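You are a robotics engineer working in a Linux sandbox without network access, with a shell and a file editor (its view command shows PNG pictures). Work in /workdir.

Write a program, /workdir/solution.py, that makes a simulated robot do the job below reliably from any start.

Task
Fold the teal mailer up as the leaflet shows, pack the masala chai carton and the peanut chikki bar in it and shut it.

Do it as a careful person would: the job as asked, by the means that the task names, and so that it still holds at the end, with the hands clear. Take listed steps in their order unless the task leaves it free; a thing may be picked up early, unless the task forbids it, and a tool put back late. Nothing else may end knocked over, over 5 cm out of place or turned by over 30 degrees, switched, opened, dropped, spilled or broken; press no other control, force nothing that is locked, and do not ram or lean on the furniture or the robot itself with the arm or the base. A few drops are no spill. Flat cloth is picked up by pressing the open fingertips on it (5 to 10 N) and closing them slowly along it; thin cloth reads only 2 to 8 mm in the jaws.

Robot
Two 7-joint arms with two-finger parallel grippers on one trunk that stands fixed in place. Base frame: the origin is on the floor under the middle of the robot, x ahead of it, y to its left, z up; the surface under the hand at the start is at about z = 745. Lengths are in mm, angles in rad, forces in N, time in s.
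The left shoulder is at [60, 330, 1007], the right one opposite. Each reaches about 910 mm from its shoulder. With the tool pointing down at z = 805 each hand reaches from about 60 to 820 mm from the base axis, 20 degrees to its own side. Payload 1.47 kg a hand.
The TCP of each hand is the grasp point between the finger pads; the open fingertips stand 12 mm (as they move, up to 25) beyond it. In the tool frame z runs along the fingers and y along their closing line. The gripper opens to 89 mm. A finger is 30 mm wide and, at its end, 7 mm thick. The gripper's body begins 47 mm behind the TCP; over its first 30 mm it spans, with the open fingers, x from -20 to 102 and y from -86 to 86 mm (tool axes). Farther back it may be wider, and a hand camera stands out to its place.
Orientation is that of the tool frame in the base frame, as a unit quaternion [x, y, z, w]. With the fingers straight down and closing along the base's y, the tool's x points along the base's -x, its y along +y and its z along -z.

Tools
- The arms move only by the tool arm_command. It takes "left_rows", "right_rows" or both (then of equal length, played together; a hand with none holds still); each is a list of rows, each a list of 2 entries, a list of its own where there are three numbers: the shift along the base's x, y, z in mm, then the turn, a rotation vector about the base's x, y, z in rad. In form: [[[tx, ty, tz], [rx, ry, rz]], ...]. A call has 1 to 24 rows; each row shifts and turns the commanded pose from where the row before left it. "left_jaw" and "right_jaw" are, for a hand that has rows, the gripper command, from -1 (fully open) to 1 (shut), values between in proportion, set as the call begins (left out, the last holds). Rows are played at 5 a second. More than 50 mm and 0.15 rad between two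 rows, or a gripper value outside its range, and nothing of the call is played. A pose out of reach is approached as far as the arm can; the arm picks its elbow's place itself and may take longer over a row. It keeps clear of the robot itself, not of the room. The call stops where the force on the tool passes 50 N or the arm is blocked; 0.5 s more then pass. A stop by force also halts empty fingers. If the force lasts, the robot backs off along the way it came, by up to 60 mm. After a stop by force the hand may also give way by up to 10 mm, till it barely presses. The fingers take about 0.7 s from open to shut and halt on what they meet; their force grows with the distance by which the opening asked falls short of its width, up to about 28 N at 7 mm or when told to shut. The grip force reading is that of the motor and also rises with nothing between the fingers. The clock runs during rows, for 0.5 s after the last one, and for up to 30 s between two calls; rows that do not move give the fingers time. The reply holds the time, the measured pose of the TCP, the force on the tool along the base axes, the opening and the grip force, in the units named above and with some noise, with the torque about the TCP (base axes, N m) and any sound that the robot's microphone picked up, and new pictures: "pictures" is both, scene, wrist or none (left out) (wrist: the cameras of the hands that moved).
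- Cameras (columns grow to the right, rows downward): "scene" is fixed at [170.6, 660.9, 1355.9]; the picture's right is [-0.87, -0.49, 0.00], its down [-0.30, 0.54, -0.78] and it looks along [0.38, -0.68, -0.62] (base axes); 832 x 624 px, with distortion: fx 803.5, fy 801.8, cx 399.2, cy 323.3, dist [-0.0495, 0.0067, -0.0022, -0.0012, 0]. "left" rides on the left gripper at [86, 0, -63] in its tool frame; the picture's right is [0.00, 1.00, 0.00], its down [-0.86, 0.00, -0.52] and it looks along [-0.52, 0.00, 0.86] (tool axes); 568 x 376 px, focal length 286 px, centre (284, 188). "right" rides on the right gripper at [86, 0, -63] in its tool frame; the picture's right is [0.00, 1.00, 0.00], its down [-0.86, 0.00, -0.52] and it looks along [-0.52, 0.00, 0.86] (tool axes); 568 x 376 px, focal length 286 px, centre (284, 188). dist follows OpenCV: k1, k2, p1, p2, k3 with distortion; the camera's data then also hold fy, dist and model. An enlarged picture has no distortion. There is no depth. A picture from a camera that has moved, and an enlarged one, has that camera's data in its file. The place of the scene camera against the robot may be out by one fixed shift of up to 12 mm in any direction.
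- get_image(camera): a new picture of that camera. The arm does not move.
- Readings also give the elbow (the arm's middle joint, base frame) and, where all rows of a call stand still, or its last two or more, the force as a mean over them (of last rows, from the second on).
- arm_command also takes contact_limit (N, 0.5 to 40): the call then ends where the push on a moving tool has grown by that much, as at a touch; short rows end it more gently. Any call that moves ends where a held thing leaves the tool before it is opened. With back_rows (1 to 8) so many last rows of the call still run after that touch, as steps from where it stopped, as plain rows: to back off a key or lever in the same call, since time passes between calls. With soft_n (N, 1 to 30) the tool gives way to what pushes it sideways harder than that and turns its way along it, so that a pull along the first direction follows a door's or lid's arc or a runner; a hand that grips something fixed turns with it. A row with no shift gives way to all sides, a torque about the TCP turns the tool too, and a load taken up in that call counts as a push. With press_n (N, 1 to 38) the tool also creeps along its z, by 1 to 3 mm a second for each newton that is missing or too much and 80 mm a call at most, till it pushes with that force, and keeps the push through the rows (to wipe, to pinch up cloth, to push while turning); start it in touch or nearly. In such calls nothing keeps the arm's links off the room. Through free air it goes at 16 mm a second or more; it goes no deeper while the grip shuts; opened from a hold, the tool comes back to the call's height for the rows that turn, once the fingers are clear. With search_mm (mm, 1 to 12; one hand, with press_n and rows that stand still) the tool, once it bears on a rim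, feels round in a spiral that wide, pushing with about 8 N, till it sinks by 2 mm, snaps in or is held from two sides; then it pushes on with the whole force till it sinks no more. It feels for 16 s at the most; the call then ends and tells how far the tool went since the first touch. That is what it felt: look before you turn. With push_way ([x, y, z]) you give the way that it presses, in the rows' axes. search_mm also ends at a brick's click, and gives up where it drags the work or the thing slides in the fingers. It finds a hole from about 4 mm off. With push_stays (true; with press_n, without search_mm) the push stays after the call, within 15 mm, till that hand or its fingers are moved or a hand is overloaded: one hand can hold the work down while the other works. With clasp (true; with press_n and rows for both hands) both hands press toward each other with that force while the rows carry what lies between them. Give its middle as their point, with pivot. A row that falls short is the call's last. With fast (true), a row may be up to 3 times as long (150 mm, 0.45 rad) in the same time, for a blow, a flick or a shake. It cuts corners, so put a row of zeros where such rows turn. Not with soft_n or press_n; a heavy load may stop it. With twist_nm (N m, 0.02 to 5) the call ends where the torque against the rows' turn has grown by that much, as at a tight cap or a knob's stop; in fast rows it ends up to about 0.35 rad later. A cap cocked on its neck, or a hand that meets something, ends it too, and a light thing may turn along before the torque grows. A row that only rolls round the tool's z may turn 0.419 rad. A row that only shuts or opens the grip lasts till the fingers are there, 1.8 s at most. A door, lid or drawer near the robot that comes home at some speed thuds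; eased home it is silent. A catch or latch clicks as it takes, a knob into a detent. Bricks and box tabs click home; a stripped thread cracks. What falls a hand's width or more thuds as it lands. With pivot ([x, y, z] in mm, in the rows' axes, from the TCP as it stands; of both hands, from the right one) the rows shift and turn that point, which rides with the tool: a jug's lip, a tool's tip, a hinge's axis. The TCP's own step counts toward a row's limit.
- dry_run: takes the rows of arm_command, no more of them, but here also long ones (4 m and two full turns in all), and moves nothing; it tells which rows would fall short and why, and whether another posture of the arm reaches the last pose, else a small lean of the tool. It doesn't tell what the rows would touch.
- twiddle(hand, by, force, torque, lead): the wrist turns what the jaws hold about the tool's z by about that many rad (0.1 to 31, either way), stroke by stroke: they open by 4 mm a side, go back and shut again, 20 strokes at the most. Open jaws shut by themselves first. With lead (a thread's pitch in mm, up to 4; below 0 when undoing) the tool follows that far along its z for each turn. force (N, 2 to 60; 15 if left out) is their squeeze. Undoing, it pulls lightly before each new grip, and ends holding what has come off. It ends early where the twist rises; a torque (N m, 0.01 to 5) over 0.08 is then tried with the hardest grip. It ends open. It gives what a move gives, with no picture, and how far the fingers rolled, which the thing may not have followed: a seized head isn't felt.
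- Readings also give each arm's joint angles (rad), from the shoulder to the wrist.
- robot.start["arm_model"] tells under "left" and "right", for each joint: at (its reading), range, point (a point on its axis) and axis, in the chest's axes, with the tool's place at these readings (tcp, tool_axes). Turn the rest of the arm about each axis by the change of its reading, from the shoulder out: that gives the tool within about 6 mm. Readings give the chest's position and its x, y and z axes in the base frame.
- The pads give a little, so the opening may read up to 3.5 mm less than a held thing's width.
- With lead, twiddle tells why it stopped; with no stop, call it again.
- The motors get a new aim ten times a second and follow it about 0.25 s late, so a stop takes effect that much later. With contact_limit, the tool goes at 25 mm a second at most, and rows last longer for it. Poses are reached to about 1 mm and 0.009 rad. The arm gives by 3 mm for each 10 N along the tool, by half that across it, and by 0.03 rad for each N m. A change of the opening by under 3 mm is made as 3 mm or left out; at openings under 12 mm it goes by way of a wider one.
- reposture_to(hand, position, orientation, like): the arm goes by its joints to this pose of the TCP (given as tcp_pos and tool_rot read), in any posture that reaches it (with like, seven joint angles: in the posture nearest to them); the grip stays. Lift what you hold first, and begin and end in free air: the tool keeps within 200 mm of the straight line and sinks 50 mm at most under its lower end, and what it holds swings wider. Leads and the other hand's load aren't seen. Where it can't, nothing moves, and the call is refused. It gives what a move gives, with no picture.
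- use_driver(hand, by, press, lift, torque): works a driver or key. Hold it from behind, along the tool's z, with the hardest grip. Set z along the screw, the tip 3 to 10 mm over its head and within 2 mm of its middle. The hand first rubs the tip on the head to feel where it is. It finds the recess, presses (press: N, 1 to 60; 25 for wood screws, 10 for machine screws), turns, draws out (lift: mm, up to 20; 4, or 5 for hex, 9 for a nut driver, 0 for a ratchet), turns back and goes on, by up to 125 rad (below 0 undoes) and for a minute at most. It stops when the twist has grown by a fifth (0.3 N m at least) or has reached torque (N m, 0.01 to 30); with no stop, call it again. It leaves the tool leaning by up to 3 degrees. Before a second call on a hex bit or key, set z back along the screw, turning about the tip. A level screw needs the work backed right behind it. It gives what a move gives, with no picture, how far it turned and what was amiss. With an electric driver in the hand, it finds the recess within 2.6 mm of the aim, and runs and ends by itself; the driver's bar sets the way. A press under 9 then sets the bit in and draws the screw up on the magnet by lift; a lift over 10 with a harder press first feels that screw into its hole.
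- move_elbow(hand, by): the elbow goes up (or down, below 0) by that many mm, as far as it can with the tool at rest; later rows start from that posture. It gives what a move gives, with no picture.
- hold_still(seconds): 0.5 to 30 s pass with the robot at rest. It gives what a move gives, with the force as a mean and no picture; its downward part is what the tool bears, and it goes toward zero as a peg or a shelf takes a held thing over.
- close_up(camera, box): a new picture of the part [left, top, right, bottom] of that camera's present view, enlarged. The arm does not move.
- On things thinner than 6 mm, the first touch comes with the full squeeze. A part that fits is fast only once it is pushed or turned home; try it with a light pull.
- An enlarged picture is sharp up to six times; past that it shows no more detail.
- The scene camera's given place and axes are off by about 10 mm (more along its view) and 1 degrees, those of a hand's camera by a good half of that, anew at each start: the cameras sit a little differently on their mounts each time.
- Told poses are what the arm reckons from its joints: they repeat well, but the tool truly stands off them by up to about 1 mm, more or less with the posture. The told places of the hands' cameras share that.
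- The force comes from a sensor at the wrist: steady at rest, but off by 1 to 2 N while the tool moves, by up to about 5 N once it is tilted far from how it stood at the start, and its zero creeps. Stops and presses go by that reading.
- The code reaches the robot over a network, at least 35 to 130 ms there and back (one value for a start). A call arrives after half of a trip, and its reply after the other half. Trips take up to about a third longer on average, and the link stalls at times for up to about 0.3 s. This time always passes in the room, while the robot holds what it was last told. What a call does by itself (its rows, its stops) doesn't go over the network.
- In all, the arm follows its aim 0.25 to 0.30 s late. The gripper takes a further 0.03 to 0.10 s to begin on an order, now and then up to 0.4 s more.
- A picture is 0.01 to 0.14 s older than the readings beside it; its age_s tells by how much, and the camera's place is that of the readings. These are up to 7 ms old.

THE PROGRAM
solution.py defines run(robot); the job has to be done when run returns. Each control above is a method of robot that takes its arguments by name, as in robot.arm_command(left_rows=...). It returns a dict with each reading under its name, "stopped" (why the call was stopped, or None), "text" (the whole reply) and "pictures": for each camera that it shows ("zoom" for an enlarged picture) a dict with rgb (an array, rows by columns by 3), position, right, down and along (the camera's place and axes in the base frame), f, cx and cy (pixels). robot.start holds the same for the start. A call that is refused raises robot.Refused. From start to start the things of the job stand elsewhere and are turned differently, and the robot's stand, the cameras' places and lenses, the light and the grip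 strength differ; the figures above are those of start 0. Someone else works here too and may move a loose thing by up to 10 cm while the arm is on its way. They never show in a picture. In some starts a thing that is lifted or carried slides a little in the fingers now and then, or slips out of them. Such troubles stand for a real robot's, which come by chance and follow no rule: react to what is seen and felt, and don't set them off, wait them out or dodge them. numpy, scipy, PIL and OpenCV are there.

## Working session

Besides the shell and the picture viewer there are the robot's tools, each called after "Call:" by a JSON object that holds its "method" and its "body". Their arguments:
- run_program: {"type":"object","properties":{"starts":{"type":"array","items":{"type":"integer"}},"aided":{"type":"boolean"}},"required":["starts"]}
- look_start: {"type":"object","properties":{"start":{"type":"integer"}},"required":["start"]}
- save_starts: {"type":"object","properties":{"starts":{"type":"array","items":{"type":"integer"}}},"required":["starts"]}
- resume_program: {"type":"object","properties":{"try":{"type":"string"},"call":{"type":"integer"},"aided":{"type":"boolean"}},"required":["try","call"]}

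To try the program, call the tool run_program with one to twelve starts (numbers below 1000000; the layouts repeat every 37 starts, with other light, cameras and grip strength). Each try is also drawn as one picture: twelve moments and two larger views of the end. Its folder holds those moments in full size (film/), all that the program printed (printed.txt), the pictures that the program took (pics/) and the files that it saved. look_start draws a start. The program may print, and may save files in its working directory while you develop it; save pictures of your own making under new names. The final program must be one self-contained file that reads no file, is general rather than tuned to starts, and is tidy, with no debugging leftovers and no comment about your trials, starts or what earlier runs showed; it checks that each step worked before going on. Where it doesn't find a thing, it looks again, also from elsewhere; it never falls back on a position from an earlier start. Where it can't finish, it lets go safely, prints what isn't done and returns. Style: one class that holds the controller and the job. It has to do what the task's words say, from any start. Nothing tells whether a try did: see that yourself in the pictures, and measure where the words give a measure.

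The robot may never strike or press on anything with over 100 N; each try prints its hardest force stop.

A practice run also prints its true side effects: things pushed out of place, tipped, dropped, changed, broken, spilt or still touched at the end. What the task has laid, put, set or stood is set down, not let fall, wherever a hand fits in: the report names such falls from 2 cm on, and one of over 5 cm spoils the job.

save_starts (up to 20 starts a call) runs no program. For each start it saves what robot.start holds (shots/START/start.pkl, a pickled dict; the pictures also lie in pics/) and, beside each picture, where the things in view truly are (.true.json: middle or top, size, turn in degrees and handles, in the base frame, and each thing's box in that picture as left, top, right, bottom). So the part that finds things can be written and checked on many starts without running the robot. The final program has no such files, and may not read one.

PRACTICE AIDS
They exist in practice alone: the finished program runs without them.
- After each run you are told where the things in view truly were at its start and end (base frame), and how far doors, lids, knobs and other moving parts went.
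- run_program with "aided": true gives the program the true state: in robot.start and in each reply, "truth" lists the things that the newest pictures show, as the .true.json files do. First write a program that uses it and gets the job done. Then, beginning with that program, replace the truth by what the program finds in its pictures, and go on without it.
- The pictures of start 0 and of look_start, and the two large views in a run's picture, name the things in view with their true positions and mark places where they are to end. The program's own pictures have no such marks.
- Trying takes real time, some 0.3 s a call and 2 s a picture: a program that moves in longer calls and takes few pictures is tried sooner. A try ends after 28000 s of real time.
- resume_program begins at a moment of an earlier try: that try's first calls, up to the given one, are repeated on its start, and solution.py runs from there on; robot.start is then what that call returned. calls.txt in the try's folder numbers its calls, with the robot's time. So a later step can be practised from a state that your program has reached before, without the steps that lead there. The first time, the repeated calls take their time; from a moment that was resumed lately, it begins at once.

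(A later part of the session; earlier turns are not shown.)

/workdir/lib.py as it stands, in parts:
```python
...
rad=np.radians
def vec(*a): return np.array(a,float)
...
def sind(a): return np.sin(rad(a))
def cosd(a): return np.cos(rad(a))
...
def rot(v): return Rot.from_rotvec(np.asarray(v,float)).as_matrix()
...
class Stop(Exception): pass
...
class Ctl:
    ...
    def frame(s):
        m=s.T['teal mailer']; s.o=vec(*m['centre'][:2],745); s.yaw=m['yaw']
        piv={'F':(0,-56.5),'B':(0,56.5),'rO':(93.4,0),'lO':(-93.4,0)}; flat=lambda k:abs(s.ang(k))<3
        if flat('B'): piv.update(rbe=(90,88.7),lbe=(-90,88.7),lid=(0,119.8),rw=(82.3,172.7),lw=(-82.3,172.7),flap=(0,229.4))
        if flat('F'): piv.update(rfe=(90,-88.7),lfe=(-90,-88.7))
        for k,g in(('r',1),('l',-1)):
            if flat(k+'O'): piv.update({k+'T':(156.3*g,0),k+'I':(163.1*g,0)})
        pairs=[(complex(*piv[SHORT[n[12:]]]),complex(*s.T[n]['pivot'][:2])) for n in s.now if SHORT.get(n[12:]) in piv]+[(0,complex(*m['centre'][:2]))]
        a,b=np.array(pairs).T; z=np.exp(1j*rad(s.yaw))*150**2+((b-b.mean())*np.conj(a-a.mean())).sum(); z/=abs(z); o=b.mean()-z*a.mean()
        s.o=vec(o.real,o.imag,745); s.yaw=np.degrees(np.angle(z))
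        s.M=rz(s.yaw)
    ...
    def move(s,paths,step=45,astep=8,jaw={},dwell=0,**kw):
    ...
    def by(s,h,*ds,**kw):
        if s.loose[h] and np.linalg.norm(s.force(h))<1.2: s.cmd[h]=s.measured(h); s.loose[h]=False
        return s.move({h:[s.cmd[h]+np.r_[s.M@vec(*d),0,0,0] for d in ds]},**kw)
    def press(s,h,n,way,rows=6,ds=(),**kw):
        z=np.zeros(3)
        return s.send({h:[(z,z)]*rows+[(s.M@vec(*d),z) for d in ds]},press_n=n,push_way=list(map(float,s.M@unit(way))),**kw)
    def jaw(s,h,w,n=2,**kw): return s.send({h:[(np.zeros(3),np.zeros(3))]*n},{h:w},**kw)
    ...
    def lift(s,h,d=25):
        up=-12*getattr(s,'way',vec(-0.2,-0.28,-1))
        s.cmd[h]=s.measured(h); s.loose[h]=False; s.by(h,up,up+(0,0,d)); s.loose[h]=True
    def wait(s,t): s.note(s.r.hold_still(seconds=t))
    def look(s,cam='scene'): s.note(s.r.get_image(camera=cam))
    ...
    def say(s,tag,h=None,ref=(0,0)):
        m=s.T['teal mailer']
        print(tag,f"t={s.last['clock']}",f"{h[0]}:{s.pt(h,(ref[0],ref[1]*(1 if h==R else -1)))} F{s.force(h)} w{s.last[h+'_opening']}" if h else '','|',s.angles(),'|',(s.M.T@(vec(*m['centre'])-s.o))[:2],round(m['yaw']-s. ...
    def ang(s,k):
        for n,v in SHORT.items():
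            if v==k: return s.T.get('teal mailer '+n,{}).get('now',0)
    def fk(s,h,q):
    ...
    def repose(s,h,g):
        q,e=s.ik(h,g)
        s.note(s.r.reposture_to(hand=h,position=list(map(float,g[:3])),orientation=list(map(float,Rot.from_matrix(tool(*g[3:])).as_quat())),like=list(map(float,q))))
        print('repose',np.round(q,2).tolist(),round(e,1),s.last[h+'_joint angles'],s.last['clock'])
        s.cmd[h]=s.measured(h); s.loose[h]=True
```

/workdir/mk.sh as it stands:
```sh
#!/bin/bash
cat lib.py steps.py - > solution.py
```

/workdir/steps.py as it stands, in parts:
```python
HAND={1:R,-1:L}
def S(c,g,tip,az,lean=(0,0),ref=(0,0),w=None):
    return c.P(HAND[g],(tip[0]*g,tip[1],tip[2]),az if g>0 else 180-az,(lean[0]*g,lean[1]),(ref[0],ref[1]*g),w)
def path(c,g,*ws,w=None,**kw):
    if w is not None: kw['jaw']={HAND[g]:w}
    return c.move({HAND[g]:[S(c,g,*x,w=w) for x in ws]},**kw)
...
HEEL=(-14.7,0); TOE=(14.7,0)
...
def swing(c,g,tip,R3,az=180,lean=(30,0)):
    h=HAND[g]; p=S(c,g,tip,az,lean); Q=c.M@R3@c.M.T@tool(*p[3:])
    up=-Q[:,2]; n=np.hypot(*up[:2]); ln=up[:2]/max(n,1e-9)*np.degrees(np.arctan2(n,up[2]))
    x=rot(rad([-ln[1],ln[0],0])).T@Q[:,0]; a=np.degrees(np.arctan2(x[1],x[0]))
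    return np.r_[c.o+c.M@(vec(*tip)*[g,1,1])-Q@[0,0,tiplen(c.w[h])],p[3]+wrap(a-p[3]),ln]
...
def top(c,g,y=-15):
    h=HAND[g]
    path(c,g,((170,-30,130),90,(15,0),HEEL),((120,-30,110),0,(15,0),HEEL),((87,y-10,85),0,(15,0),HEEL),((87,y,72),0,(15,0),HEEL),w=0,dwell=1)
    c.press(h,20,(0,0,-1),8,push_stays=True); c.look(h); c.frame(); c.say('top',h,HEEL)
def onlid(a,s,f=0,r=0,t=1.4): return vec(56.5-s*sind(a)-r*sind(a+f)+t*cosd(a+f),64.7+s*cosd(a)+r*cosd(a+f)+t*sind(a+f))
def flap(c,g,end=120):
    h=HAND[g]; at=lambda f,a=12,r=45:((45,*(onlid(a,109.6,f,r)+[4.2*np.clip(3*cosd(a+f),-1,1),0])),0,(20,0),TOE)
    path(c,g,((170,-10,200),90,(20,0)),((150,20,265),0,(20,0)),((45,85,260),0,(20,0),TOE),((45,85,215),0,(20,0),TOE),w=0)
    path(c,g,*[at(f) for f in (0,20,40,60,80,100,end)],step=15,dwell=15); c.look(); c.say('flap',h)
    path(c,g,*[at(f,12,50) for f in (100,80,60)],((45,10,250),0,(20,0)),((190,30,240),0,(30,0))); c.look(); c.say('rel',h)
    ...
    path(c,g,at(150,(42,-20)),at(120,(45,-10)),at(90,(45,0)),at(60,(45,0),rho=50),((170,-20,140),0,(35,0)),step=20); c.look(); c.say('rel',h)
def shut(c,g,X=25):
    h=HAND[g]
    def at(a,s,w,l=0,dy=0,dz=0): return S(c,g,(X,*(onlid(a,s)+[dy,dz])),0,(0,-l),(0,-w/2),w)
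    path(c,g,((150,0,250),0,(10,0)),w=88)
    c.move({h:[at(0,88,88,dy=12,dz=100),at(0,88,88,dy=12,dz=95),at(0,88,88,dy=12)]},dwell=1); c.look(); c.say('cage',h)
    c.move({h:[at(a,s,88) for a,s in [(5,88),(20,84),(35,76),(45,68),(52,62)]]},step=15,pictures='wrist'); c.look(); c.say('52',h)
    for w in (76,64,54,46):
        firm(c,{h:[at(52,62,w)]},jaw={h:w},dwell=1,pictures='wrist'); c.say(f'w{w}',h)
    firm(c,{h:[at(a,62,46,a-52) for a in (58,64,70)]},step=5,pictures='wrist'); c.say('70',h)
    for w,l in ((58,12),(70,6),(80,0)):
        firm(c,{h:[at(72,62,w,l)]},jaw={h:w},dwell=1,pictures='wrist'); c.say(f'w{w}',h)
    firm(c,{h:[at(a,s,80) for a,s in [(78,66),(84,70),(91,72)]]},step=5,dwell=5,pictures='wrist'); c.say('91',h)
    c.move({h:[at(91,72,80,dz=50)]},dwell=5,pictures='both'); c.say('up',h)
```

```bash
cd /workdir; python3 - <<'E'
import re
s=open('lib.py').read()
s=s.replace("flat=lambda k:abs(s.ang(k))<3","flat=lambda k:abs(s.ang(k,99))<3").replace("def ang(s,k):","def ang(s,k,d=0):").replace(".get('now',0)",".get('now',d)")
open('lib.py','w').write(s)
s=open('steps.py').read()
a=s.index('def flap('); b=s.index('def shut(')
s=s[:a]+'''def flap(c,g,end=110,beta=40,az=0):
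    h=HAND[g]
    def at(t,a=0,out=0): return swing(c,g,(45+out*sind(beta),*onlid(a,109.6,t-a,22+out*cosd(beta),0)),rot([rad(t),0,0]),az,(beta,0))
    path(c,g,((190,20,260),az,(25,0)),w=70)
    c.move({h:[at(0,0,70),at(0,0,60),at(0,0,0)]},dwell=1)
    c.w[h]=0; c.move({h:[at(0)]},jaw={h:0},dwell=4); c.look(); c.say('pinch',h)
    c.move({h:[at(t,-10*t/end) for t in np.linspace(10,end,11)]},astep=7,dwell=15); c.look(); c.say('flap',h); print(c.last[h+'_joint angles'],c.last[h+'_elbow'])
    c.move({h:[at(t,a) for t,a in [(100,-7),(90,-4),(80,-2),(72,0)]]},astep=7)
    c.jaw(h,36); c.move({h:[at(72,0,50),at(60,0,70),at(30,0,110)]},astep=7); c.look(); c.say('rel',h)
def wing(c,g,end=175):
    h=HAND[g]
    def at(phi,lean,a=5,rho=43):
        y,z=onlid(a,52,t=0)
        return ((82.3+rho*cosd(phi)+1.4*sind(phi),y-rho*sind(phi)+1.4*cosd(phi)+4.2*np.clip(3*cosd(phi),-1,1),z),0,lean,HEEL)
    path(c,g,((190,80,160),0,(45,0)),((160,85,125),0,(45,0),HEEL),((125,85,117),0,(45,0),HEEL),w=0,astep=7)
    path(c,g,*[at(p,(45,0),10) for p in (0,25,50,70,90)],step=12); c.look(); c.say('wing',h)
    path(c,g,at(115,(45,-8)),at(140,(42,-16),2),at(160,(40,-22),0),at(end,(40,-24),-3),step=12,dwell=20); c.look(); c.say('wing',h)
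    path(c,g,at(150,(42,-20)),at(120,(45,-10)),at(90,(45,0)),at(60,(45,0),rho=50),((170,-20,140),0,(35,0)),step=20); c.look(); c.say('rel',h)
'''+s[b:]
open('steps.py','w').write(s)
E
./mk.sh <<'EOF'
def job(c):
    c.look(R); c.look(L); c.frame(); g=1
    c.move({HAND[k]:[S(c,k,(210,-20,220),200)] for k in (1,-1)})
    for k in (1,-1): c.repose(HAND[k],S(c,k,(210,-20,220),100))
    top(c,-g); flap(c,g)
    if c.ang('flap')<50: raise Stop()
    wing(c,g)
    if c.ang('rw')<70: raise Stop()
    c.way=vec(0,0,-1); c.lift(L,20); path(c,-g,((180,-15,130),0,(25,0)))
    top(c,g,-28); wing(c,-g)
    if c.ang('lw')<70: raise Stop()
    shut(c,-g)
    c.lift(R,20); path(c,g,((180,-15,130),0,(25,0))); c.wait(5); c.look(); c.say('end')
EOF
```

```text
(no output)
```

Call:
{"method": "resume_program", "body": {"try": "049_start11", "call": 189, "aided": true}}

```text
start 11: the program ran to its end; ended at 318 s after 21 calls; force stops 0; side effects: gift box left roll is still touched; picture: runs/051_start11/film.png
truly, at the start (base frame, mm): teal mailer middle [475.0, -18.0, 746.0], turned -109.0 degrees; masala chai carton middle [479.0, 277.0, 755.0], turned -63.0 degrees; teal mailer inside top [479.0, -19.0, 748.0], turned -109.0 degrees; peanut chikki bar middle [570.0, -272.0, 753.0], turned -136.0 degrees; teal mailer right lid wing middle [606.0, -174.0, 746.0], turned to 0.0 degrees (shut 90.0, open 0.0); teal mailer right back ear middle [519.0, -154.0, 746.0], turned to 0.0 degrees (shut 90.0, open 0.0); teal mailer right inner wall middle [412.0, -201.0, 746.0], turned to 0.0 degrees (shut 90.0, open 0.0); teal mailer right wall top middle [423.0, -169.0, 746.0], turned to 0.0 degrees (shut 90.0, open 0.0); teal mailer right outer wall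 middle [434.0, -136.0, 746.0], turned to -0.0 degrees (shut 90.0, open 0.0); teal mailer lid middle [640.0, -74.0, 746.0], turned to -0.0 degrees (shut 90.0, open 0.0); brass sev die middle [458.0, -519.0, 767.0], turned -13.0 degrees; teal mailer back wall middle [558.0, -46.0, 746.0], turned to -0.0 degrees (shut 90.0, open 0.0); teal mailer left front ear middle [430.0, 119.0, 746.0], turned to -0.0 degrees (shut 90.0, open 0.0); teal mailer tuck flap middle [718.0, -101.0, 746.0], turned to -0.0 degrees (shut 90.0, open 0.0); die rest middle [414.0, -509.0, 755.0], turned -103.0 degrees; steel gathiya die middle [369.0, -498.0, 767.0], turned -13.0 degrees
truly, at the end (base frame, mm): teal mailer middle [452.0, -3.0, 746.0], turned -103.0 degrees; masala chai carton middle [454.0, 31.0, 758.0], turned -103.0 degrees; teal mailer inside top [456.0, -4.0, 748.0], turned -103.0 degrees; peanut chikki bar middle [439.0, -35.0, 756.0], turned -103.0 degrees; teal mailer left wall top middle [473.0, 85.0, 809.0], turned to 92.9 degrees (shut 90.0, open 0.0); teal mailer left outer wall middle [473.0, 88.0, 778.0], turned to 89.6 degrees (shut 90.0, open 0.0); teal mailer left inner wall middle [472.0, 81.0, 778.0], turned to 86.4 degrees (shut 90.0, open 0.0); teal mailer left front ear middle [442.0, 92.0, 777.0], turned to 89.5 degrees (shut 90.0, open 0.0); teal mailer left back ear middle [503.0, 78.0, 777.0], turned to 89.5 degrees (shut 90.0, open 0.0); teal mailer left lid wing middle [529.0, 87.0, 865.0], turned to 1.4 degrees (shut 90.0, open 0.0); teal mailer front wall middle [397.0, 10.0, 778.0], turned to 89.7 degrees (shut 90.0, open 0.0); teal mailer lid middle [505.0, -16.0, 864.0], turned to 1.4 degrees (shut 90.0, open 0.0); teal mailer back wall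 middle [507.0, -16.0, 778.0], turned to 90.1 degrees (shut 90.0, open 0.0); teal mailer tuck flap middle [479.0, -9.0, 930.0], turned to 65.2 degrees (shut 90.0, open 0.0); teal mailer right lid wing middle [482.0, -118.0, 865.0], turned to -0.8 degrees (shut 90.0, open 0.0); teal mailer right wall top middle [431.0, -91.0, 809.0], turned to 92.8 degrees (shut 90.0, open 0.0)
truly, parts that move: teal mailer right lid wing turns from 90 (shut) to 0 (open) degrees: 0 at the start, -0.8 to 0 on the way, -0.8 at the end; teal mailer right back ear turns from 90 (shut) to 0 (open) degrees: 0 at the start, 0 to 89.5 on the way, 89.5 at the end; teal mailer right inner wall turns from 90 (shut) to 0 (open) degrees: 0 at the start, 0 to 86.5 on the way, 86.5 at the end; teal mailer right wall top turns from 90 (shut) to 0 (open) degrees: 0 at the start, 0 to 92.8 on the way, 92.8 at the end; teal mailer right outer wall turns from 90 (shut) to 0 (open) degrees: -0 at the start, -0 to 89.6 on the way, 89.6 at the end; teal mailer lid turns from 90 (shut) to 0 (open) degrees: -0 at the start, -3.3 to 3.5 on the way, 1.4 at the end; teal mailer back wall turns from 90 (shut) to 0 (open) degrees: -0 at the start, -0 to 90.1 on the way, 90.1 at the end; teal mailer left front ear turns from 90 (shut) to 0 (open) degrees: -0 at the start, -0 to 90 on the way, 89.5 at the end
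repose [0.39, -0.45, 0.0, 2.41, 0.0, 1.18, 0.46] 0.0 [0.391, -0.449, -0.002, 2.412, 0.003, 1.178, 0.457] 284.5
repose [0.28, -0.12, 0.0, 2.12, -0.0, 1.14, -0.13] 0.0 [0.267, -0.124, 0.016, 2.121, 0.005, 1.147, -0.138] 287.4
top t=293.8 l:[-86.3 -13.8  66. ] F[-0.3 -4.8 20.1] w0.0 | B=89 F=90 lw=1 lO=90 lT=93 lid=1 rbe=90 rfe=90 rI=86 rw=-1 rO=90 rT=93 | [-0.2 -0. ] 0 
pinch t=300.6 r:[ 45.3  56.4 195.3] F[-1.  -0.2  0.2] w2.9 | B=90 F=90 lw=1 lO=90 lT=93 lid=1 rbe=90 rfe=90 rI=86 rw=-1 rO=90 rT=93 | [-0.2 -0. ] 0 
flap t=310.7 r:[ 45.3  53.6 166.1] F[ 0.5 -3.2  3. ] w2.9 | B=88 F=90 lw=1 lO=90 lT=93 lid=-3 rbe=90 rfe=90 rI=86 rw=-1 rO=90 rT=93 | [0.8 4.3] 1 
[1.635, 1.501, -0.871, 2.506, 0.843, -1.595, 2.45] [81.1, -33.1, 994.0]
rel t=317.4 r:[116.4   2.4 266.8] F[-0.2 -1.1 -0.1] w36.0 | B=90 F=90 lw=1 lO=90 lT=93 lid=1 rbe=90 rfe=90 rI=86 rw=-1 rO=90 rT=93 | [0.8 4.3] 1 
STOP t=317.4 l:[-100.5  -11.2   62.4] F[ 0.7 -1.6 19.9] w0.0 | B=90 F=90 lw=1 lO=90 lT=93 lid=1 rbe=90 rfe=90 rI=86 rw=-1 rO=90 rT=93 | [0.8 4.3] 1 
STOP t=317.4 r:[116.4   2.4 266.8] F[-0.2 -1.1 -0.1] w36.0 | B=90 F=90 lw=1 lO=90 lT=93 lid=1 rbe=90 rfe=90 rI=86 rw=-1 rO=90 rT=93 | [0.8 4.3] 1
```

```bash
cd /workdir; tail -2 runs/051_start11/calls.txt
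./mk.sh <<'EOF'
def job(c):
    c.look(R); c.look(L); c.frame(); g=1; c.w[L]=0
    wing(c,g); c.look(R)
    if c.ang('rw')<70: raise Stop()
    c.way=vec(0,0,-1); c.lift(L,20); path(c,-g,((180,-15,130),0,(25,0)))
    top(c,g,-28); wing(c,-g); c.look(L)
    if c.ang('lw')<70: raise Stop()
    shut(c,-g)
    c.lift(R,20); path(c,g,((180,-15,130),0,(25,0))); c.wait(5); c.look(); c.say('end')
EOF
```

```text
209 317.5 s get_image
210 317.6 s get_image
```

Call:
{"method": "resume_program", "body": {"try": "051_start11", "call": 210, "aided": true}}

```text
start 11: the program ran to its end; ended at 389 s after 46 calls; force stops 0; side effects: gift box lid is still touched; gift box flap is still touched; picture: runs/052_start11/film.png
truly, at the start (base frame, mm): teal mailer middle [475.0, -18.0, 746.0], turned -109.0 degrees; masala chai carton middle [479.0, 277.0, 755.0], turned -63.0 degrees; teal mailer inside top [479.0, -19.0, 748.0], turned -109.0 degrees; peanut chikki bar middle [570.0, -272.0, 753.0], turned -136.0 degrees; teal mailer right lid wing middle [606.0, -174.0, 746.0], turned to 0.0 degrees (shut 90.0, open 0.0); teal mailer right back ear middle [519.0, -154.0, 746.0], turned to 0.0 degrees (shut 90.0, open 0.0); teal mailer right inner wall middle [412.0, -201.0, 746.0], turned to 0.0 degrees (shut 90.0, open 0.0); teal mailer right wall top middle [423.0, -169.0, 746.0], turned to 0.0 degrees (shut 90.0, open 0.0); teal mailer right outer wall middle [434.0, -136.0, 746.0], turned to -0.0 degrees (shut 90.0, open 0.0); teal mailer lid middle [640.0, -74.0, 746.0], turned to -0.0 degrees (shut 90.0, open 0.0); brass sev die middle [458.0, -519.0, 767.0], turned -13.0 degrees; teal mailer back wall middle [558.0, -46.0, 746.0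], turned to -0.0 degrees (shut 90.0, open 0.0); teal mailer left front ear middle [430.0, 119.0, 746.0], turned to -0.0 degrees (shut 90.0, open 0.0); teal mailer tuck flap middle [718.0, -101.0, 746.0], turned to -0.0 degrees (shut 90.0, open 0.0); die rest middle [414.0, -509.0, 755.0], turned -103.0 degrees; steel gathiya die middle [369.0, -498.0, 767.0], turned -13.0 degrees
truly, at the end (base frame, mm): teal mailer middle [440.0, 6.0, 746.0], turned -98.0 degrees; masala chai carton middle [439.0, 40.0, 758.0], turned -98.0 degrees; peanut chikki bar middle [430.0, -27.0, 756.0], turned -98.0 degrees; teal mailer tuck flap middle [389.0, 13.0, 872.0], turned to 66.5 degrees (shut 90.0, open 0.0); teal mailer lid middle [455.0, 4.0, 846.0], turned to 46.6 degrees (shut 90.0, open 0.0); teal mailer left lid wing middle [451.0, 85.0, 829.0], turned to 94.2 degrees (shut 90.0, open 0.0); teal mailer left wall top middle [453.0, 95.0, 809.0], turned to 92.9 degrees (shut 90.0, open 0.0); teal mailer front wall middle [384.0, 14.0, 778.0], turned to 89.7 degrees (shut 90.0, open 0.0); teal mailer right lid wing middle [428.0, -73.0, 829.0], turned to 95.1 degrees (shut 90.0, open 0.0); teal mailer left front ear middle [422.0, 99.0, 777.0], turned to 89.5 degrees (shut 90.0, open 0.0); teal mailer left inner wall middle [453.0, 91.0, 778.0], turned to 86.5 degrees (shut 90.0, open 0.0); teal mailer left outer wall middle [454.0, 98.0, 778.0], turned to 89.6 degrees (shut 90.0, open 0.0); teal mailer right wall top middle [428.0, -84.0, 809.0], turned to 92.9 degrees (shut 90.0, open 0.0); teal mailer back wall middle [496.0, -2.0, 778.0], turned to 91.2 degrees (shut 90.0, open 0.0); teal mailer right inner wall middle [428.0, -80.0, 778.0], turned to 86.5 degrees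 (shut 90.0, open 0.0); teal mailer right outer wall middle [427.0, -87.0, 778.0], turned to 89.6 degrees (shut 90.0, open 0.0)
truly, parts that move: teal mailer right lid wing turns from 90 (shut) to 0 (open) degrees: 0 at the start, -0.8 to 164.9 on the way, 95.1 at the end; teal mailer right back ear turns from 90 (shut) to 0 (open) degrees: 0 at the start, 0 to 90.1 on the way, 89.9 at the end; teal mailer right inner wall turns from 90 (shut) to 0 (open) degrees: 0 at the start, 0 to 86.5 on the way, 86.5 at the end; teal mailer right wall top turns from 90 (shut) to 0 (open) degrees: 0 at the start, 0 to 93.1 on the way, 92.9 at the end; teal mailer right outer wall turns from 90 (shut) to 0 (open) degrees: -0 at the start, -0 to 90.4 on the way, 89.6 at the end; teal mailer lid turns from 90 (shut) to 0 (open) degrees: -0 at the start, -7.1 to 54.9 on the way, 46.6 at the end; teal mailer back wall turns from 90 (shut) to 0 (open) degrees: -0 at the start, -0 to 91.2 on the way, 91.2 at the end; teal mailer left front ear turns from 90 (shut) to 0 (open) degrees: -0 at the start, -0 to 90 on the way, 89.5 at the end
.0 l:[-96.4   5.4 105.8] F[-2.2  0.4  0.4] w0.0 | lbe=90 lI=86 lw=90 lO=90 lT=93 lid=4 rbe=90 rfe=90 rI=86 rw=95 rO=90 rT=93 | [-2.3 -3.4] 3 
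wing t=356.6 l:[-50.9  51.9 107.9] F[-1.1 -1.6  0.5] w0.0 | lbe=90 lI=86 lw=162 lO=90 lT=93 lid=-6 rbe=90 rfe=90 rI=86 rw=95 rO=90 rT=93 | [-1.7  2.9] -1 
rel t=359.6 l:[-169.9  -20.6  140.2] F[ 0.2 -0.3  0.2] w0.0 | B=89 F=90 lw=94 lO=90 lT=93 lid=-1 rbe=90 rfe=90 rI=86 rw=95 rO=90 rT=93 | [-1.7  2.9] -1 
cage t=363.5 l:[-25.1  26.  152.4] F[0.5 0.1 0.8] w87.6 | B=89 F=90 lw=94 lT=93 lid=-1 rbe=90 rfe=90 rI=86 rw=95 rO=90 rT=93 flap=65 | [-1.7  2.9] -1 
52 t=365.8 l:[-23.9 -35.6 106. ] F[0.8 0.9 3.8] w88.0 | F=90 lfe=90 lI=86 lw=94 lO=90 lT=93 lid=49 rI=86 rw=95 rO=90 rT=93 flap=65 | [-1.7  2.9] -1 
w76 t=367.4 l:[-24.5 -25.1 111.4] F[0.  5.6 6.4] w82.0 | F=90 lfe=90 lI=86 lw=94 lO=90 lT=93 lid=39 rI=86 rw=95 rO=90 rT=93 flap=74 | [-2.4  1.7] 0 
w64 t=368.5 l:[-24.8 -14.3 116.5] F[-1.1  8.7 11.2] w72.8 | F=90 lfe=90 lI=86 lw=94 lO=90 lT=93 lid=30 rI=86 rw=95 rO=90 rT=93 flap=90 | [-2.  -0.3] 1 
w54 t=370.1 l:[-25.   -8.9 118.1] F[-0.4  9.9 11.6] w69.1 | B=91 F=90 lI=86 lw=94 lO=90 lT=93 lid=26 rI=86 rw=95 rO=90 rT=93 flap=97 | [-3.  -0.5] 1 
w46 t=371.1 l:[-25.   -5.9 119.4] F[-1.8  6.3 13.6] w67.6 | B=91 F=90 lI=86 lw=94 lO=90 lT=93 lid=24 rI=86 rw=95 rO=90 rT=93 flap=99 | [-3.  -0.5] 1 
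70 t=372.8 l:[-24.5 -17.5  98.5] F[-2.5  2.5 18.7] w65.5 | F=90 lfe=90 lI=86 lw=94 lO=90 lT=93 lid=41 rI=86 rw=95 rO=90 rT=93 flap=103 | [-3.  -0.5] 1 
w58 t=374.4 l:[-24.4 -21.4  99.9] F[-4.5  2.9 22.5] w70.8 | F=90 lfe=90 lI=86 lw=94 lO=90 lT=93 lid=42 rI=86 rw=95 rO=90 rT=93 flap=96 | [-3.  -0.5] 1 
w70 t=375.9 l:[-23.9 -27.3  98.7] F[-2.2  6.9 16.6] w80.0 | F=90 lfe=90 lI=86 lw=94 lO=90 lT=93 lid=45 rI=86 rw=95 rO=90 rT=93 flap=84 | [-3.  -0.5] 1 
w80 t=377.4 l:[-23.9 -34.9  99.3] F[-1.2  3.  14.7] w88.3 | B=91 F=90 lfe=90 lI=86 lw=94 lO=90 lT=93 lid=49 rI=86 rw=95 rO=90 rT=93 flap=72 | [-3.  -0.5] 1 
91 t=380.2 l:[-23.9 -39.2  91.9] F[-4.7  9.4 26.8] w90.5 | F=90 lfe=90 lI=86 lw=94 lO=90 lT=93 lid=55 rI=86 rw=95 rO=90 rT=93 flap=68 | [-3.  -0.5] 1 
   ! ['stopped in row 4 (left hand): the held thing left the tool; the commanded pose is now the measured one']
up t=381.4 l:[-24.9 -55.4 115.3] F[-0.3  1.   1.7] w79.2 | B=91 F=90 lfe=90 lI=86 lw=94 lO=90 lT=93 lid=47 rI=86 rw=95 rO=90 rT=93 flap=65 | [ -5.3 -12.3] 5 
end t=389.2  | B=91 F=90 lbe=90 lfe=90 lI=86 lw=94 lO=90 lT=93 lid=47 rI=86 rw=95 rT=93 flap=66 | [ -5.9 -14.5] 5
```

```bash
cd /workdir; head -5 runs/052_start11/printed.txt; grep -n " 359\.\| 36[0-3]\." runs/052_start11/calls.txt
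python3 - <<'E'
s=open('steps.py').read()
b=s.index('def shut(')
s=s[:b]+'''def shut(c,g,X=28,r=38):
    h=HAND[g]; a0=c.ang('lid')+c.ang('B',90)-90; f0=c.ang('flap',65)
    def at(a,f,t=1.4,l=35):
        return ((X,*(onlid(a,109.6,f,r,t)-4.2*np.clip((a+f-90-l)/15,-1,1)*vec(cosd(l),sind(l)))),0,(0,-l))
    path(c,g,((150,-20,240),0,(10,-10)),at(a0,f0,40),at(a0,f0,30),at(a0,f0),w=0); c.look(h); c.say('touch',h)
    for ws in ([(a0+3,85),(a0+10,105)],[(25,108),(40,110)],[(50,110),(58,110)],[(64,109),(70,106)]):
        path(c,g,*[at(*x) for x in ws],step=10,pictures='wrist'); c.say(str(ws[-1]),h)
    c.wait(4)
    path(c,g,at(70,106,12),((X,-72,110),0,(0,-25)),((X,-40,125),0,(0,-15)),pictures='wrist'); c.say('free',h)
    path(c,g,((X,-42,85),0,(0,-10)),((X,-44,70),0,(0,-10)),step=8,pictures='wrist'); c.say('low',h)
    c.press(h,8,(0,0,-1),20,pictures='wrist'); c.say('home',h)
    c.by(h,(0,0,30),(0,0,60),dwell=5,pictures='wrist'); c.say('up',h)
    path(c,g,((170,-40,160),0,(15,0)))
'''
open('steps.py','w').write(s)
E
./mk.sh <<'EOF'
def job(c):
    c.look(R); c.look(L); c.frame(); g=1; c.w[L]=0; c.w[R]=0
    shut(c,-g)
    c.way=vec(0,0,-1); c.lift(R,20); path(c,g,((180,-15,130),0,(25,0))); c.wait(5); c.look(); c.say('end'); c.wait(20); c.look(); c.say('end')
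EOF
```

```text
wing t=322.6 r:[ 94.3   4.  106.3] F[1.2 0.2 0.1] w0.0 | lbe=90 lfe=90 lI=86 lw=1 lO=90 lT=93 rbe=90 rfe=90 rI=86 rw=89 rO=90 rT=93 | [ 0.4 -1.9] -1 1
wing t=329.4 r:[ 51.7  51.7 108.2] F[ 0.1 -2.7  0. ] w0.0 | lbe=90 lfe=90 lI=86 lw=1 lO=90 lT=93 lid=-7 rbe=90 rI=86 rw=164 rT=93 flap=65 | [-0.  0.] -1 
rel t=332.5 r:[170.7 -21.  140.6] F[-0.2 -0.7  0. ] w0.0 | B=89 F=90 lbe=90 lfe=90 lI=86 lw=1 lO=90 lT=93 lid=-1 rw=95 rT=93 flap=65 | [-0.  0.] 0 
top t=343.6 r:[ 86.1 -27.3  66.7] F[ 3.5 -5.8 19.3] w0.0 | B=89 F=90 lw=1 lO=90 lT=93 lid=-1 rbe=90 rfe=90 rI=86 rw=95 rO=90 rT=93 | [-0.   0.2] 0 
wing t=349.0 l:[-96.4   5.4 105.8] F[-2.2  0.4  0.4] w0.0 | lbe=90 lI=86 lw=90 lO=90 lT=93 lid=4 rbe=90 rfe=90 rI=86 rw=95 rO=90 rT=93 | [-2.3 -3.4] 3 
235:235 359.6 s arm_command
236:236 359.7 s get_image
237:237 359.8 s get_image
238:238 361.3 s arm_command
239:239 363.5 s arm_command
240:240 363.6 s get_image
```

Call:
{"method": "resume_program", "body": {"try": "052_start11", "call": 237, "aided": true}}

```text
start 11: the program ran to its end; ended at 414 s after 21 calls; force stops 0; side effects: none; picture: runs/053_start11/film.png
truly, at the start (base frame, mm): teal mailer middle [475.0, -18.0, 746.0], turned -109.0 degrees; masala chai carton middle [479.0, 277.0, 755.0], turned -63.0 degrees; teal mailer inside top [479.0, -19.0, 748.0], turned -109.0 degrees; peanut chikki bar middle [570.0, -272.0, 753.0], turned -136.0 degrees; teal mailer right lid wing middle [606.0, -174.0, 746.0], turned to 0.0 degrees (shut 90.0, open 0.0); teal mailer right back ear middle [519.0, -154.0, 746.0], turned to 0.0 degrees (shut 90.0, open 0.0); teal mailer right inner wall middle [412.0, -201.0, 746.0], turned to 0.0 degrees (shut 90.0, open 0.0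); teal mailer right wall top middle [423.0, -169.0, 746.0], turned to 0.0 degrees (shut 90.0, open 0.0); teal mailer right outer wall middle [434.0, -136.0, 746.0], turned to -0.0 degrees (shut 90.0, open 0.0); teal mailer lid middle [640.0, -74.0, 746.0], turned to -0.0 degrees (shut 90.0, open 0.0); brass sev die middle [458.0, -519.0, 767.0], turned -13.0 degrees; teal mailer back wall middle [558.0, -46.0, 746.0], turned to -0.0 degrees (shut 90.0, open 0.0); teal mailer left front ear middle [430.0, 119.0, 746.0], turned to -0.0 degrees (shut 90.0, open 0.0); teal mailer tuck flap middle [718.0, -101.0, 746.0], turned to -0.0 degrees (shut 90.0, open 0.0); die rest middle [414.0, -509.0, 755.0], turned -103.0 degrees; steel gathiya die middle [369.0, -498.0, 767.0], turned -13.0 degrees
truly, at the end (base frame, mm): teal mailer middle [456.0, -2.0, 746.0], turned -104.0 degrees; masala chai carton middle [458.0, 31.0, 758.0], turned -104.0 degrees; teal mailer inside top [460.0, -3.0, 748.0], turned -104.0 degrees; peanut chikki bar middle [442.0, -34.0, 756.0], turned -104.0 degrees; teal mailer right lid wing middle [469.0, -88.0, 865.0], turned to 95.1 degrees (shut 90.0, open 0.0); teal mailer right wall top middle [435.0, -90.0, 809.0], turned to 92.9 degrees (shut 90.0, open 0.0); teal mailer left lid wing middle [507.0, 68.0, 865.0], turned to 94.2 degrees (shut 90.0, open 0.0); teal mailer left wall top middle [478.0, 85.0, 809.0], turned to 92.9 degrees (shut 90.0, open 0.0); teal mailer right outer wall middle [434.0, -93.0, 778.0], turned to 89.6 degrees (shut 90.0, open 0.0); teal mailer right inner wall middle [436.0, -86.0, 778.0], turned to 86.5 degrees (shut 90.0, open 0.0); teal mailer left front ear middle [448.0, 93.0, 777.0], turned to 89.5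 degrees (shut 90.0, open 0.0); teal mailer left outer wall middle [479.0, 89.0, 778.0], turned to 89.6 degrees (shut 90.0, open 0.0); teal mailer left inner wall middle [477.0, 82.0, 778.0], turned to 86.4 degrees (shut 90.0, open 0.0); teal mailer lid middle [510.0, -16.0, 864.0], turned to -0.5 degrees (shut 90.0, open 0.0); teal mailer front wall middle [402.0, 11.0, 778.0], turned to 90.3 degrees (shut 90.0, open 0.0); teal mailer back wall middle [511.0, -16.0, 778.0], turned to 90.6 degrees (shut 90.0, open 0.0)
truly, parts that move: teal mailer right lid wing turns from 90 (shut) to 0 (open) degrees: 0 at the start, -0.8 to 164.9 on the way, 95.1 at the end; teal mailer right back ear turns from 90 (shut) to 0 (open) degrees: 0 at the start, 0 to 90.1 on the way, 89.7 at the end; teal mailer right inner wall turns from 90 (shut) to 0 (open) degrees: 0 at the start, 0 to 86.5 on the way, 86.5 at the end; teal mailer right wall top turns from 90 (shut) to 0 (open) degrees: 0 at the start, 0 to 92.9 on the way, 92.9 at the end; teal mailer right outer wall turns from 90 (shut) to 0 (open) degrees: -0 at the start, -0 to 90.4 on the way, 89.6 at the end; teal mailer lid turns from 90 (shut) to 0 (open) degrees: -0 at the start, -7.1 to 8.1 on the way, -0.5 at the end; teal mailer back wall turns from 90 (shut) to 0 (open) degrees: -0 at the start, -0 to 90.8 on the way, 90.6 at the end; teal mailer left front ear turns from 90 (shut) to 0 (open) degrees: -0 at the start, -0 to 89.5 on the way, 89.5 at the end
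touch t=362.6 l:[-28.2  30.6 196.2] F[0.5 0.4 0.3] w0.0 | B=89 F=90 lw=94 lT=93 rbe=90 rfe=90 rI=86 rw=95 rO=90 rT=93 flap=65 | [-0.3 -0.5] 0 
(7.8999999999999915, 105) t=364.3 l:[-27.9   8.7 162.8] F[0.4 0.3 3.2] w0.0 | B=91 F=90 lI=86 lw=94 lT=93 lid=8 rfe=90 rI=86 rw=95 rO=90 rT=93 flap=103 | [-0.3 -0.5] 0 
(40, 110) t=366.2 l:[-28.2 -38.5 114.4] F[0.7 0.2 0.2] w0.0 | F=90 lfe=90 lI=86 lw=94 lO=90 lT=93 rI=86 rw=95 rO=90 rT=93 flap=65 | [-0.3 -0.5] 0 
(58, 110) t=367.6 l:[-28.6 -48.7  83.9] F[0.6 0.7 0.3] w0.0 | F=90 lbe=90 lfe=90 lI=86 lw=94 lO=90 lT=93 rI=86 rw=95 rO=90 rT=93 | [-0.3 -0.5] 0 
(70, 106) t=369.0 l:[-27.8 -52.1  65.7] F[0.6 0.4 9.9] w0.0 | F=90 lbe=90 lfe=90 lI=86 lw=94 lO=90 lT=93 rI=86 rw=95 rO=90 rT=93 | [-0.3 -0.5] 0 
free t=375.5 l:[-28.2 -40.2 124.9] F[0.6 0.2 0.5] w0.0 | F=89 lfe=90 lI=86 lw=94 lT=93 rfe=90 rI=86 rw=95 rO=90 rT=93 flap=65 | [-0.3 -0.5] 0 
low t=377.5 l:[-27.9 -43.9  70.1] F[0.3 0.3 0.7] w0.0 | F=89 lfe=90 lI=86 lw=94 lO=90 lT=93 rbe=90 rI=86 rw=95 rO=90 rT=93 | [-0.3 -0.5] 0 
home t=382.1 l:[-28.  -43.3  58.6] F[-0.8 -0.1  8. ] w0.0 | F=91 lbe=90 lfe=90 lI=86 lw=94 lO=90 lT=93 rbe=90 rI=86 rw=95 rO=90 rT=93 | [-0.3 -0.5] 0 
up t=384.1 l:[-28.4 -44.4 114.4] F[0.3 0.2 0.5] w0.0 | B=91 F=90 lfe=90 lI=86 lw=94 lO=90 lT=93 rI=86 rw=95 rO=90 rT=93 | [-0.3 -0.5] 0 
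end t=393.3  | F=90 lbe=90 lfe=90 lI=86 lw=94 lO=90 lT=93 rI=86 rw=95 rO=90 rT=93 | [-0.3 -0.5] 0 
end t=413.9  | F=90 lbe=90 lfe=90 lI=86 lw=94 lO=90 lT=93 rI=86 rw=95 rO=90 rT=93 | [-0.3 -0.5] 0
```

```bash
cd /workdir; python3 - <<'E'
s=open('steps.py').read()
b=s.index('def shut(')
s=s[:b]+'''def shut(c,g,X=28,r=36):
    h=HAND[g]; on=lambda a,t=1.4:((X,*(onlid(a,95,t=t)+[4.2,0])),0,(0,0))
    path(c,g,((160,20,200),0,(15,0)),((110,85,215),0,(5,0)),((X,88,200),0),on(0,28),w=0)
    path(c,g,*[on(a) for a in (0,20,40,52,62)],step=20,dwell=20,pictures='wrist'); c.look(); c.say('lid',h)
    path(c,g,on(45),on(30),((X,-10,200),0,(0,-15)),pictures='wrist'); c.look(); c.say('rel',h)
    a0=c.ang('lid')+c.ang('B',90)-90; f0=c.ang('flap',65)
    def at(a,f,t=1.4,l=35):
        return ((X,*(onlid(a,109.6,f,r,t)-4.2*np.clip((a+f-90-l)/15,-1,1)*vec(cosd(l),sind(l)))),0,(0,-l))
    path(c,g,at(a0,f0,25),at(a0,f0),w=0); c.look(h); c.say('touch',h)
    for ws in ([(a0+4,85),(a0+10,105)],[(52,110),(58,110)],[(64,109),(69,106)]):
        path(c,g,*[at(*x) for x in ws],step=10,pictures='wrist'); c.say(str(ws[-1]),h)
    c.wait(4)
    path(c,g,at(69,106,12),((X,-72,110),0,(0,-25)),((X,-40,125),0,(0,-15)),pictures='wrist'); c.say('free',h)
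    path(c,g,((X,-42,85),0,(0,-10)),((X,-44,70),0,(0,-10)),step=8,pictures='wrist'); c.say('low',h)
    c.press(h,8,(0,0,-1),20,pictures='wrist'); c.say('home',h)
    c.by(h,(0,0,30),(0,0,60),dwell=5,pictures='wrist'); c.say('up',h)
    path(c,g,((170,-40,160),0,(15,0)))
'''
open('steps.py','w').write(s)
E
./mk.sh <<'EOF'
def job(c):
    c.look(R); c.look(L); c.frame(); g=1; c.w[L]=0; c.w[R]=0
    shut(c,-g)
    c.way=vec(0,0,-1); c.lift(R,20); path(c,g,((180,-15,130),0,(25,0))); c.wait(5); c.look(); c.say('end'); c.wait(20); c.look(); c.say('end')
EOF
```

```text
(no output)
```

Call:
{"method": "resume_program", "body": {"try": "052_start11", "call": 237, "aided": true}}

```text
start 11: the program ran to its end; ended at 423 s after 26 calls; force stops 0; side effects: none; picture: runs/054_start11/film.png
truly, at the start (base frame, mm): teal mailer middle [475.0, -18.0, 746.0], turned -109.0 degrees; masala chai carton middle [479.0, 277.0, 755.0], turned -63.0 degrees; teal mailer inside top [479.0, -19.0, 748.0], turned -109.0 degrees; peanut chikki bar middle [570.0, -272.0, 753.0], turned -136.0 degrees; teal mailer right lid wing middle [606.0, -174.0, 746.0], turned to 0.0 degrees (shut 90.0, open 0.0); teal mailer right back ear middle [519.0, -154.0, 746.0], turned to 0.0 degrees (shut 90.0, open 0.0); teal mailer right inner wall middle [412.0, -201.0, 746.0], turned to 0.0 degrees (shut 90.0, open 0.0); teal mailer right wall top middle [423.0, -169.0, 746.0], turned to 0.0 degrees (shut 90.0, open 0.0); teal mailer right outer wall middle [434.0, -136.0, 746.0], turned to -0.0 degrees (shut 90.0, open 0.0); teal mailer lid middle [640.0, -74.0, 746.0], turned to -0.0 degrees (shut 90.0, open 0.0); brass sev die middle [458.0, -519.0, 767.0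], turned -13.0 degrees; teal mailer back wall middle [558.0, -46.0, 746.0], turned to -0.0 degrees (shut 90.0, open 0.0); teal mailer left front ear middle [430.0, 119.0, 746.0], turned to -0.0 degrees (shut 90.0, open 0.0); teal mailer tuck flap middle [718.0, -101.0, 746.0], turned to -0.0 degrees (shut 90.0, open 0.0); die rest middle [414.0, -509.0, 755.0], turned -103.0 degrees; steel gathiya die middle [369.0, -498.0, 767.0], turned -13.0 degrees
truly, at the end (base frame, mm): teal mailer middle [457.0, -2.0, 746.0], turned -104.0 degrees; teal mailer right wall top middle [435.0, -89.0, 809.0], turned to 92.9 degrees (shut 90.0, open 0.0); teal mailer left wall top middle [479.0, 86.0, 809.0], turned to 92.9 degrees (shut 90.0, open 0.0); teal mailer right outer wall middle [435.0, -92.0, 778.0], turned to 89.6 degrees (shut 90.0, open 0.0); teal mailer right inner wall middle [436.0, -85.0, 778.0], turned to 86.5 degrees (shut 90.0, open 0.0); teal mailer right lid wing middle [439.0, -80.0, 784.0], turned to 95.1 degrees (shut 90.0, open 0.0); teal mailer left front ear middle [448.0, 93.0, 777.0], turned to 89.5 degrees (shut 90.0, open 0.0); teal mailer left outer wall middle [480.0, 89.0, 778.0], turned to 89.6 degrees (shut 90.0, open 0.0); teal mailer left lid wing middle [478.0, 76.0, 784.0], turned to 94.2 degrees (shut 90.0, open 0.0); teal mailer left inner wall middle [478.0, 82.0, 778.0], turned to 86.5 degrees (shut 90.0, open 0.0); teal mailer lid middle [458.0, -2.0, 807.0], turned to 91.5 degrees (shut 90.0, open 0.0); teal mailer tuck flap middle [405.0, 11.0, 777.0], turned to 88.1 degrees (shut 90.0, open 0.0); teal mailer front wall middle [402.0, 12.0, 778.0], turned to 89.5 degrees (shut 90.0, open 0.0); teal mailer back wall middle [512.0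, -15.0, 778.0], turned to 90.9 degrees (shut 90.0, open 0.0); press cap middle [282.0, -565.0, 793.0], turned -13.0 degrees
truly, parts that move: teal mailer right lid wing turns from 90 (shut) to 0 (open) degrees: 0 at the start, 0 to 95.1 on the way, 95.1 at the end; teal mailer right back ear turns from 90 (shut) to 0 (open) degrees: 0 at the start, 0 to 89.7 on the way, 89.7 at the end; teal mailer right inner wall turns from 90 (shut) to 0 (open) degrees: 0 at the start, 0 to 86.5 on the way, 86.5 at the end; teal mailer right wall top turns from 90 (shut) to 0 (open) degrees: 0 at the start, 0 to 92.9 on the way, 92.9 at the end; teal mailer right outer wall turns from 90 (shut) to 0 (open) degrees: -0 at the start, -0 to 90.2 on the way, 89.6 at the end; teal mailer lid turns from 90 (shut) to 0 (open) degrees: -0 at the start, -1.4 to 91.5 on the way, 91.5 at the end; teal mailer back wall turns from 90 (shut) to 0 (open) degrees: -0 at the start, -0 to 91.2 on the way, 90.9 at the end; teal mailer left front ear turns from 90 (shut) to 0 (open) degrees: -0 at the start, -0 to 89.5 on the way, 89.5 at the end
lid t=369.7 l:[-28.4 -21.9 112.9] F[-0.   0.9  2.4] w0.0 | B=91 F=90 lbe=90 lI=86 lw=94 lO=90 lT=93 lid=58 rw=95 rO=90 rT=93 flap=65 | [-1.  -1.7] 1 
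rel t=372.0 l:[-28.6  -9.4 200. ] F[0.6 0.2 0.7] w0.0 | B=91 F=90 lI=86 lw=94 lO=90 lT=93 lid=32 rI=86 rw=95 rO=90 rT=93 flap=65 | [-1.  -1.7] 1 
touch t=373.6 l:[-28.1 -36.7 154.9] F[ 0.4 -0.   1.1] w0.0 | B=91 F=90 lfe=90 lI=86 lw=94 lT=93 lid=32 rI=86 rw=95 rO=90 rT=93 flap=65 | [-1.  -1.7] 1 
(43.400000000000006, 105) t=375.5 l:[-27.9 -43.2 111.7] F[ 1.6 -2.8  3.1] w0.0 | F=90 lfe=90 lI=86 lw=94 lO=90 lT=93 lid=50 rI=86 rw=95 rO=90 rT=93 flap=106 | [-1.  -1.7] 1 
(58, 110) t=376.9 l:[-27.7 -50.   85.3] F[ 0.6 -4.2  3.6] w0.0 | F=90 lfe=90 lI=86 lw=94 lO=90 lT=93 lid=62 rI=86 rw=95 rO=90 rT=93 flap=111 | [-1.3 -0.7] 1 
(69, 106) t=378.1 l:[-27.9 -54.7  66.4] F[ 0.1 -2.1  4.9] w0.0 | F=90 lfe=90 lI=86 lw=94 lO=90 lT=93 lid=70 rI=86 rw=95 rO=90 rT=93 flap=105 | [-0.5  0.5] 0 
free t=384.4 l:[-28.7 -40.4 124.8] F[0.2 0.9 0.1] w0.0 | F=90 lfe=90 lI=86 lw=94 lT=93 lid=69 rfe=90 rI=86 rw=95 rO=90 rT=93 flap=102 | [-0.5  0.5] 0 
low t=386.4 l:[-28.2 -43.8  70.3] F[-0.4  1.2  2. ] w0.0 | F=90 lfe=90 lI=86 lw=94 lO=90 lT=93 lid=87 rI=86 rw=95 rO=90 rT=93 flap=92 | [-0.5  0.5] 0 
home t=390.9 l:[-28.1 -44.1  61.4] F[-0.5 -2.4  6.6] w0.0 | F=90 lfe=90 lI=86 lw=94 lO=90 lT=93 lid=92 rI=86 rw=95 rO=90 rT=93 flap=88 | [-0.5  0.5] 0 
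up t=392.9 l:[-27.7 -44.2 118.7] F[0.4 0.4 0.3] w0.0 | F=90 lfe=90 lI=86 lw=94 lO=90 lT=93 lid=92 rI=86 rw=95 rO=90 rT=93 flap=88 | [-0.5  0.5] 0 
end t=402.0  | B=91 F=90 lbe=90 lfe=90 lI=86 lw=94 lO=90 lT=93 lid=92 rI=86 rw=95 rO=90 rT=93 flap=88 | [-0.5  0.5] 0 
end t=422.7  | B=91 F=90 lbe=90 lfe=90 lI=86 lw=94 lO=90 lT=93 lid=92 rI=86 rw=95 rO=90 rT=93 flap=88 | [-0.5  0.5] 0
```

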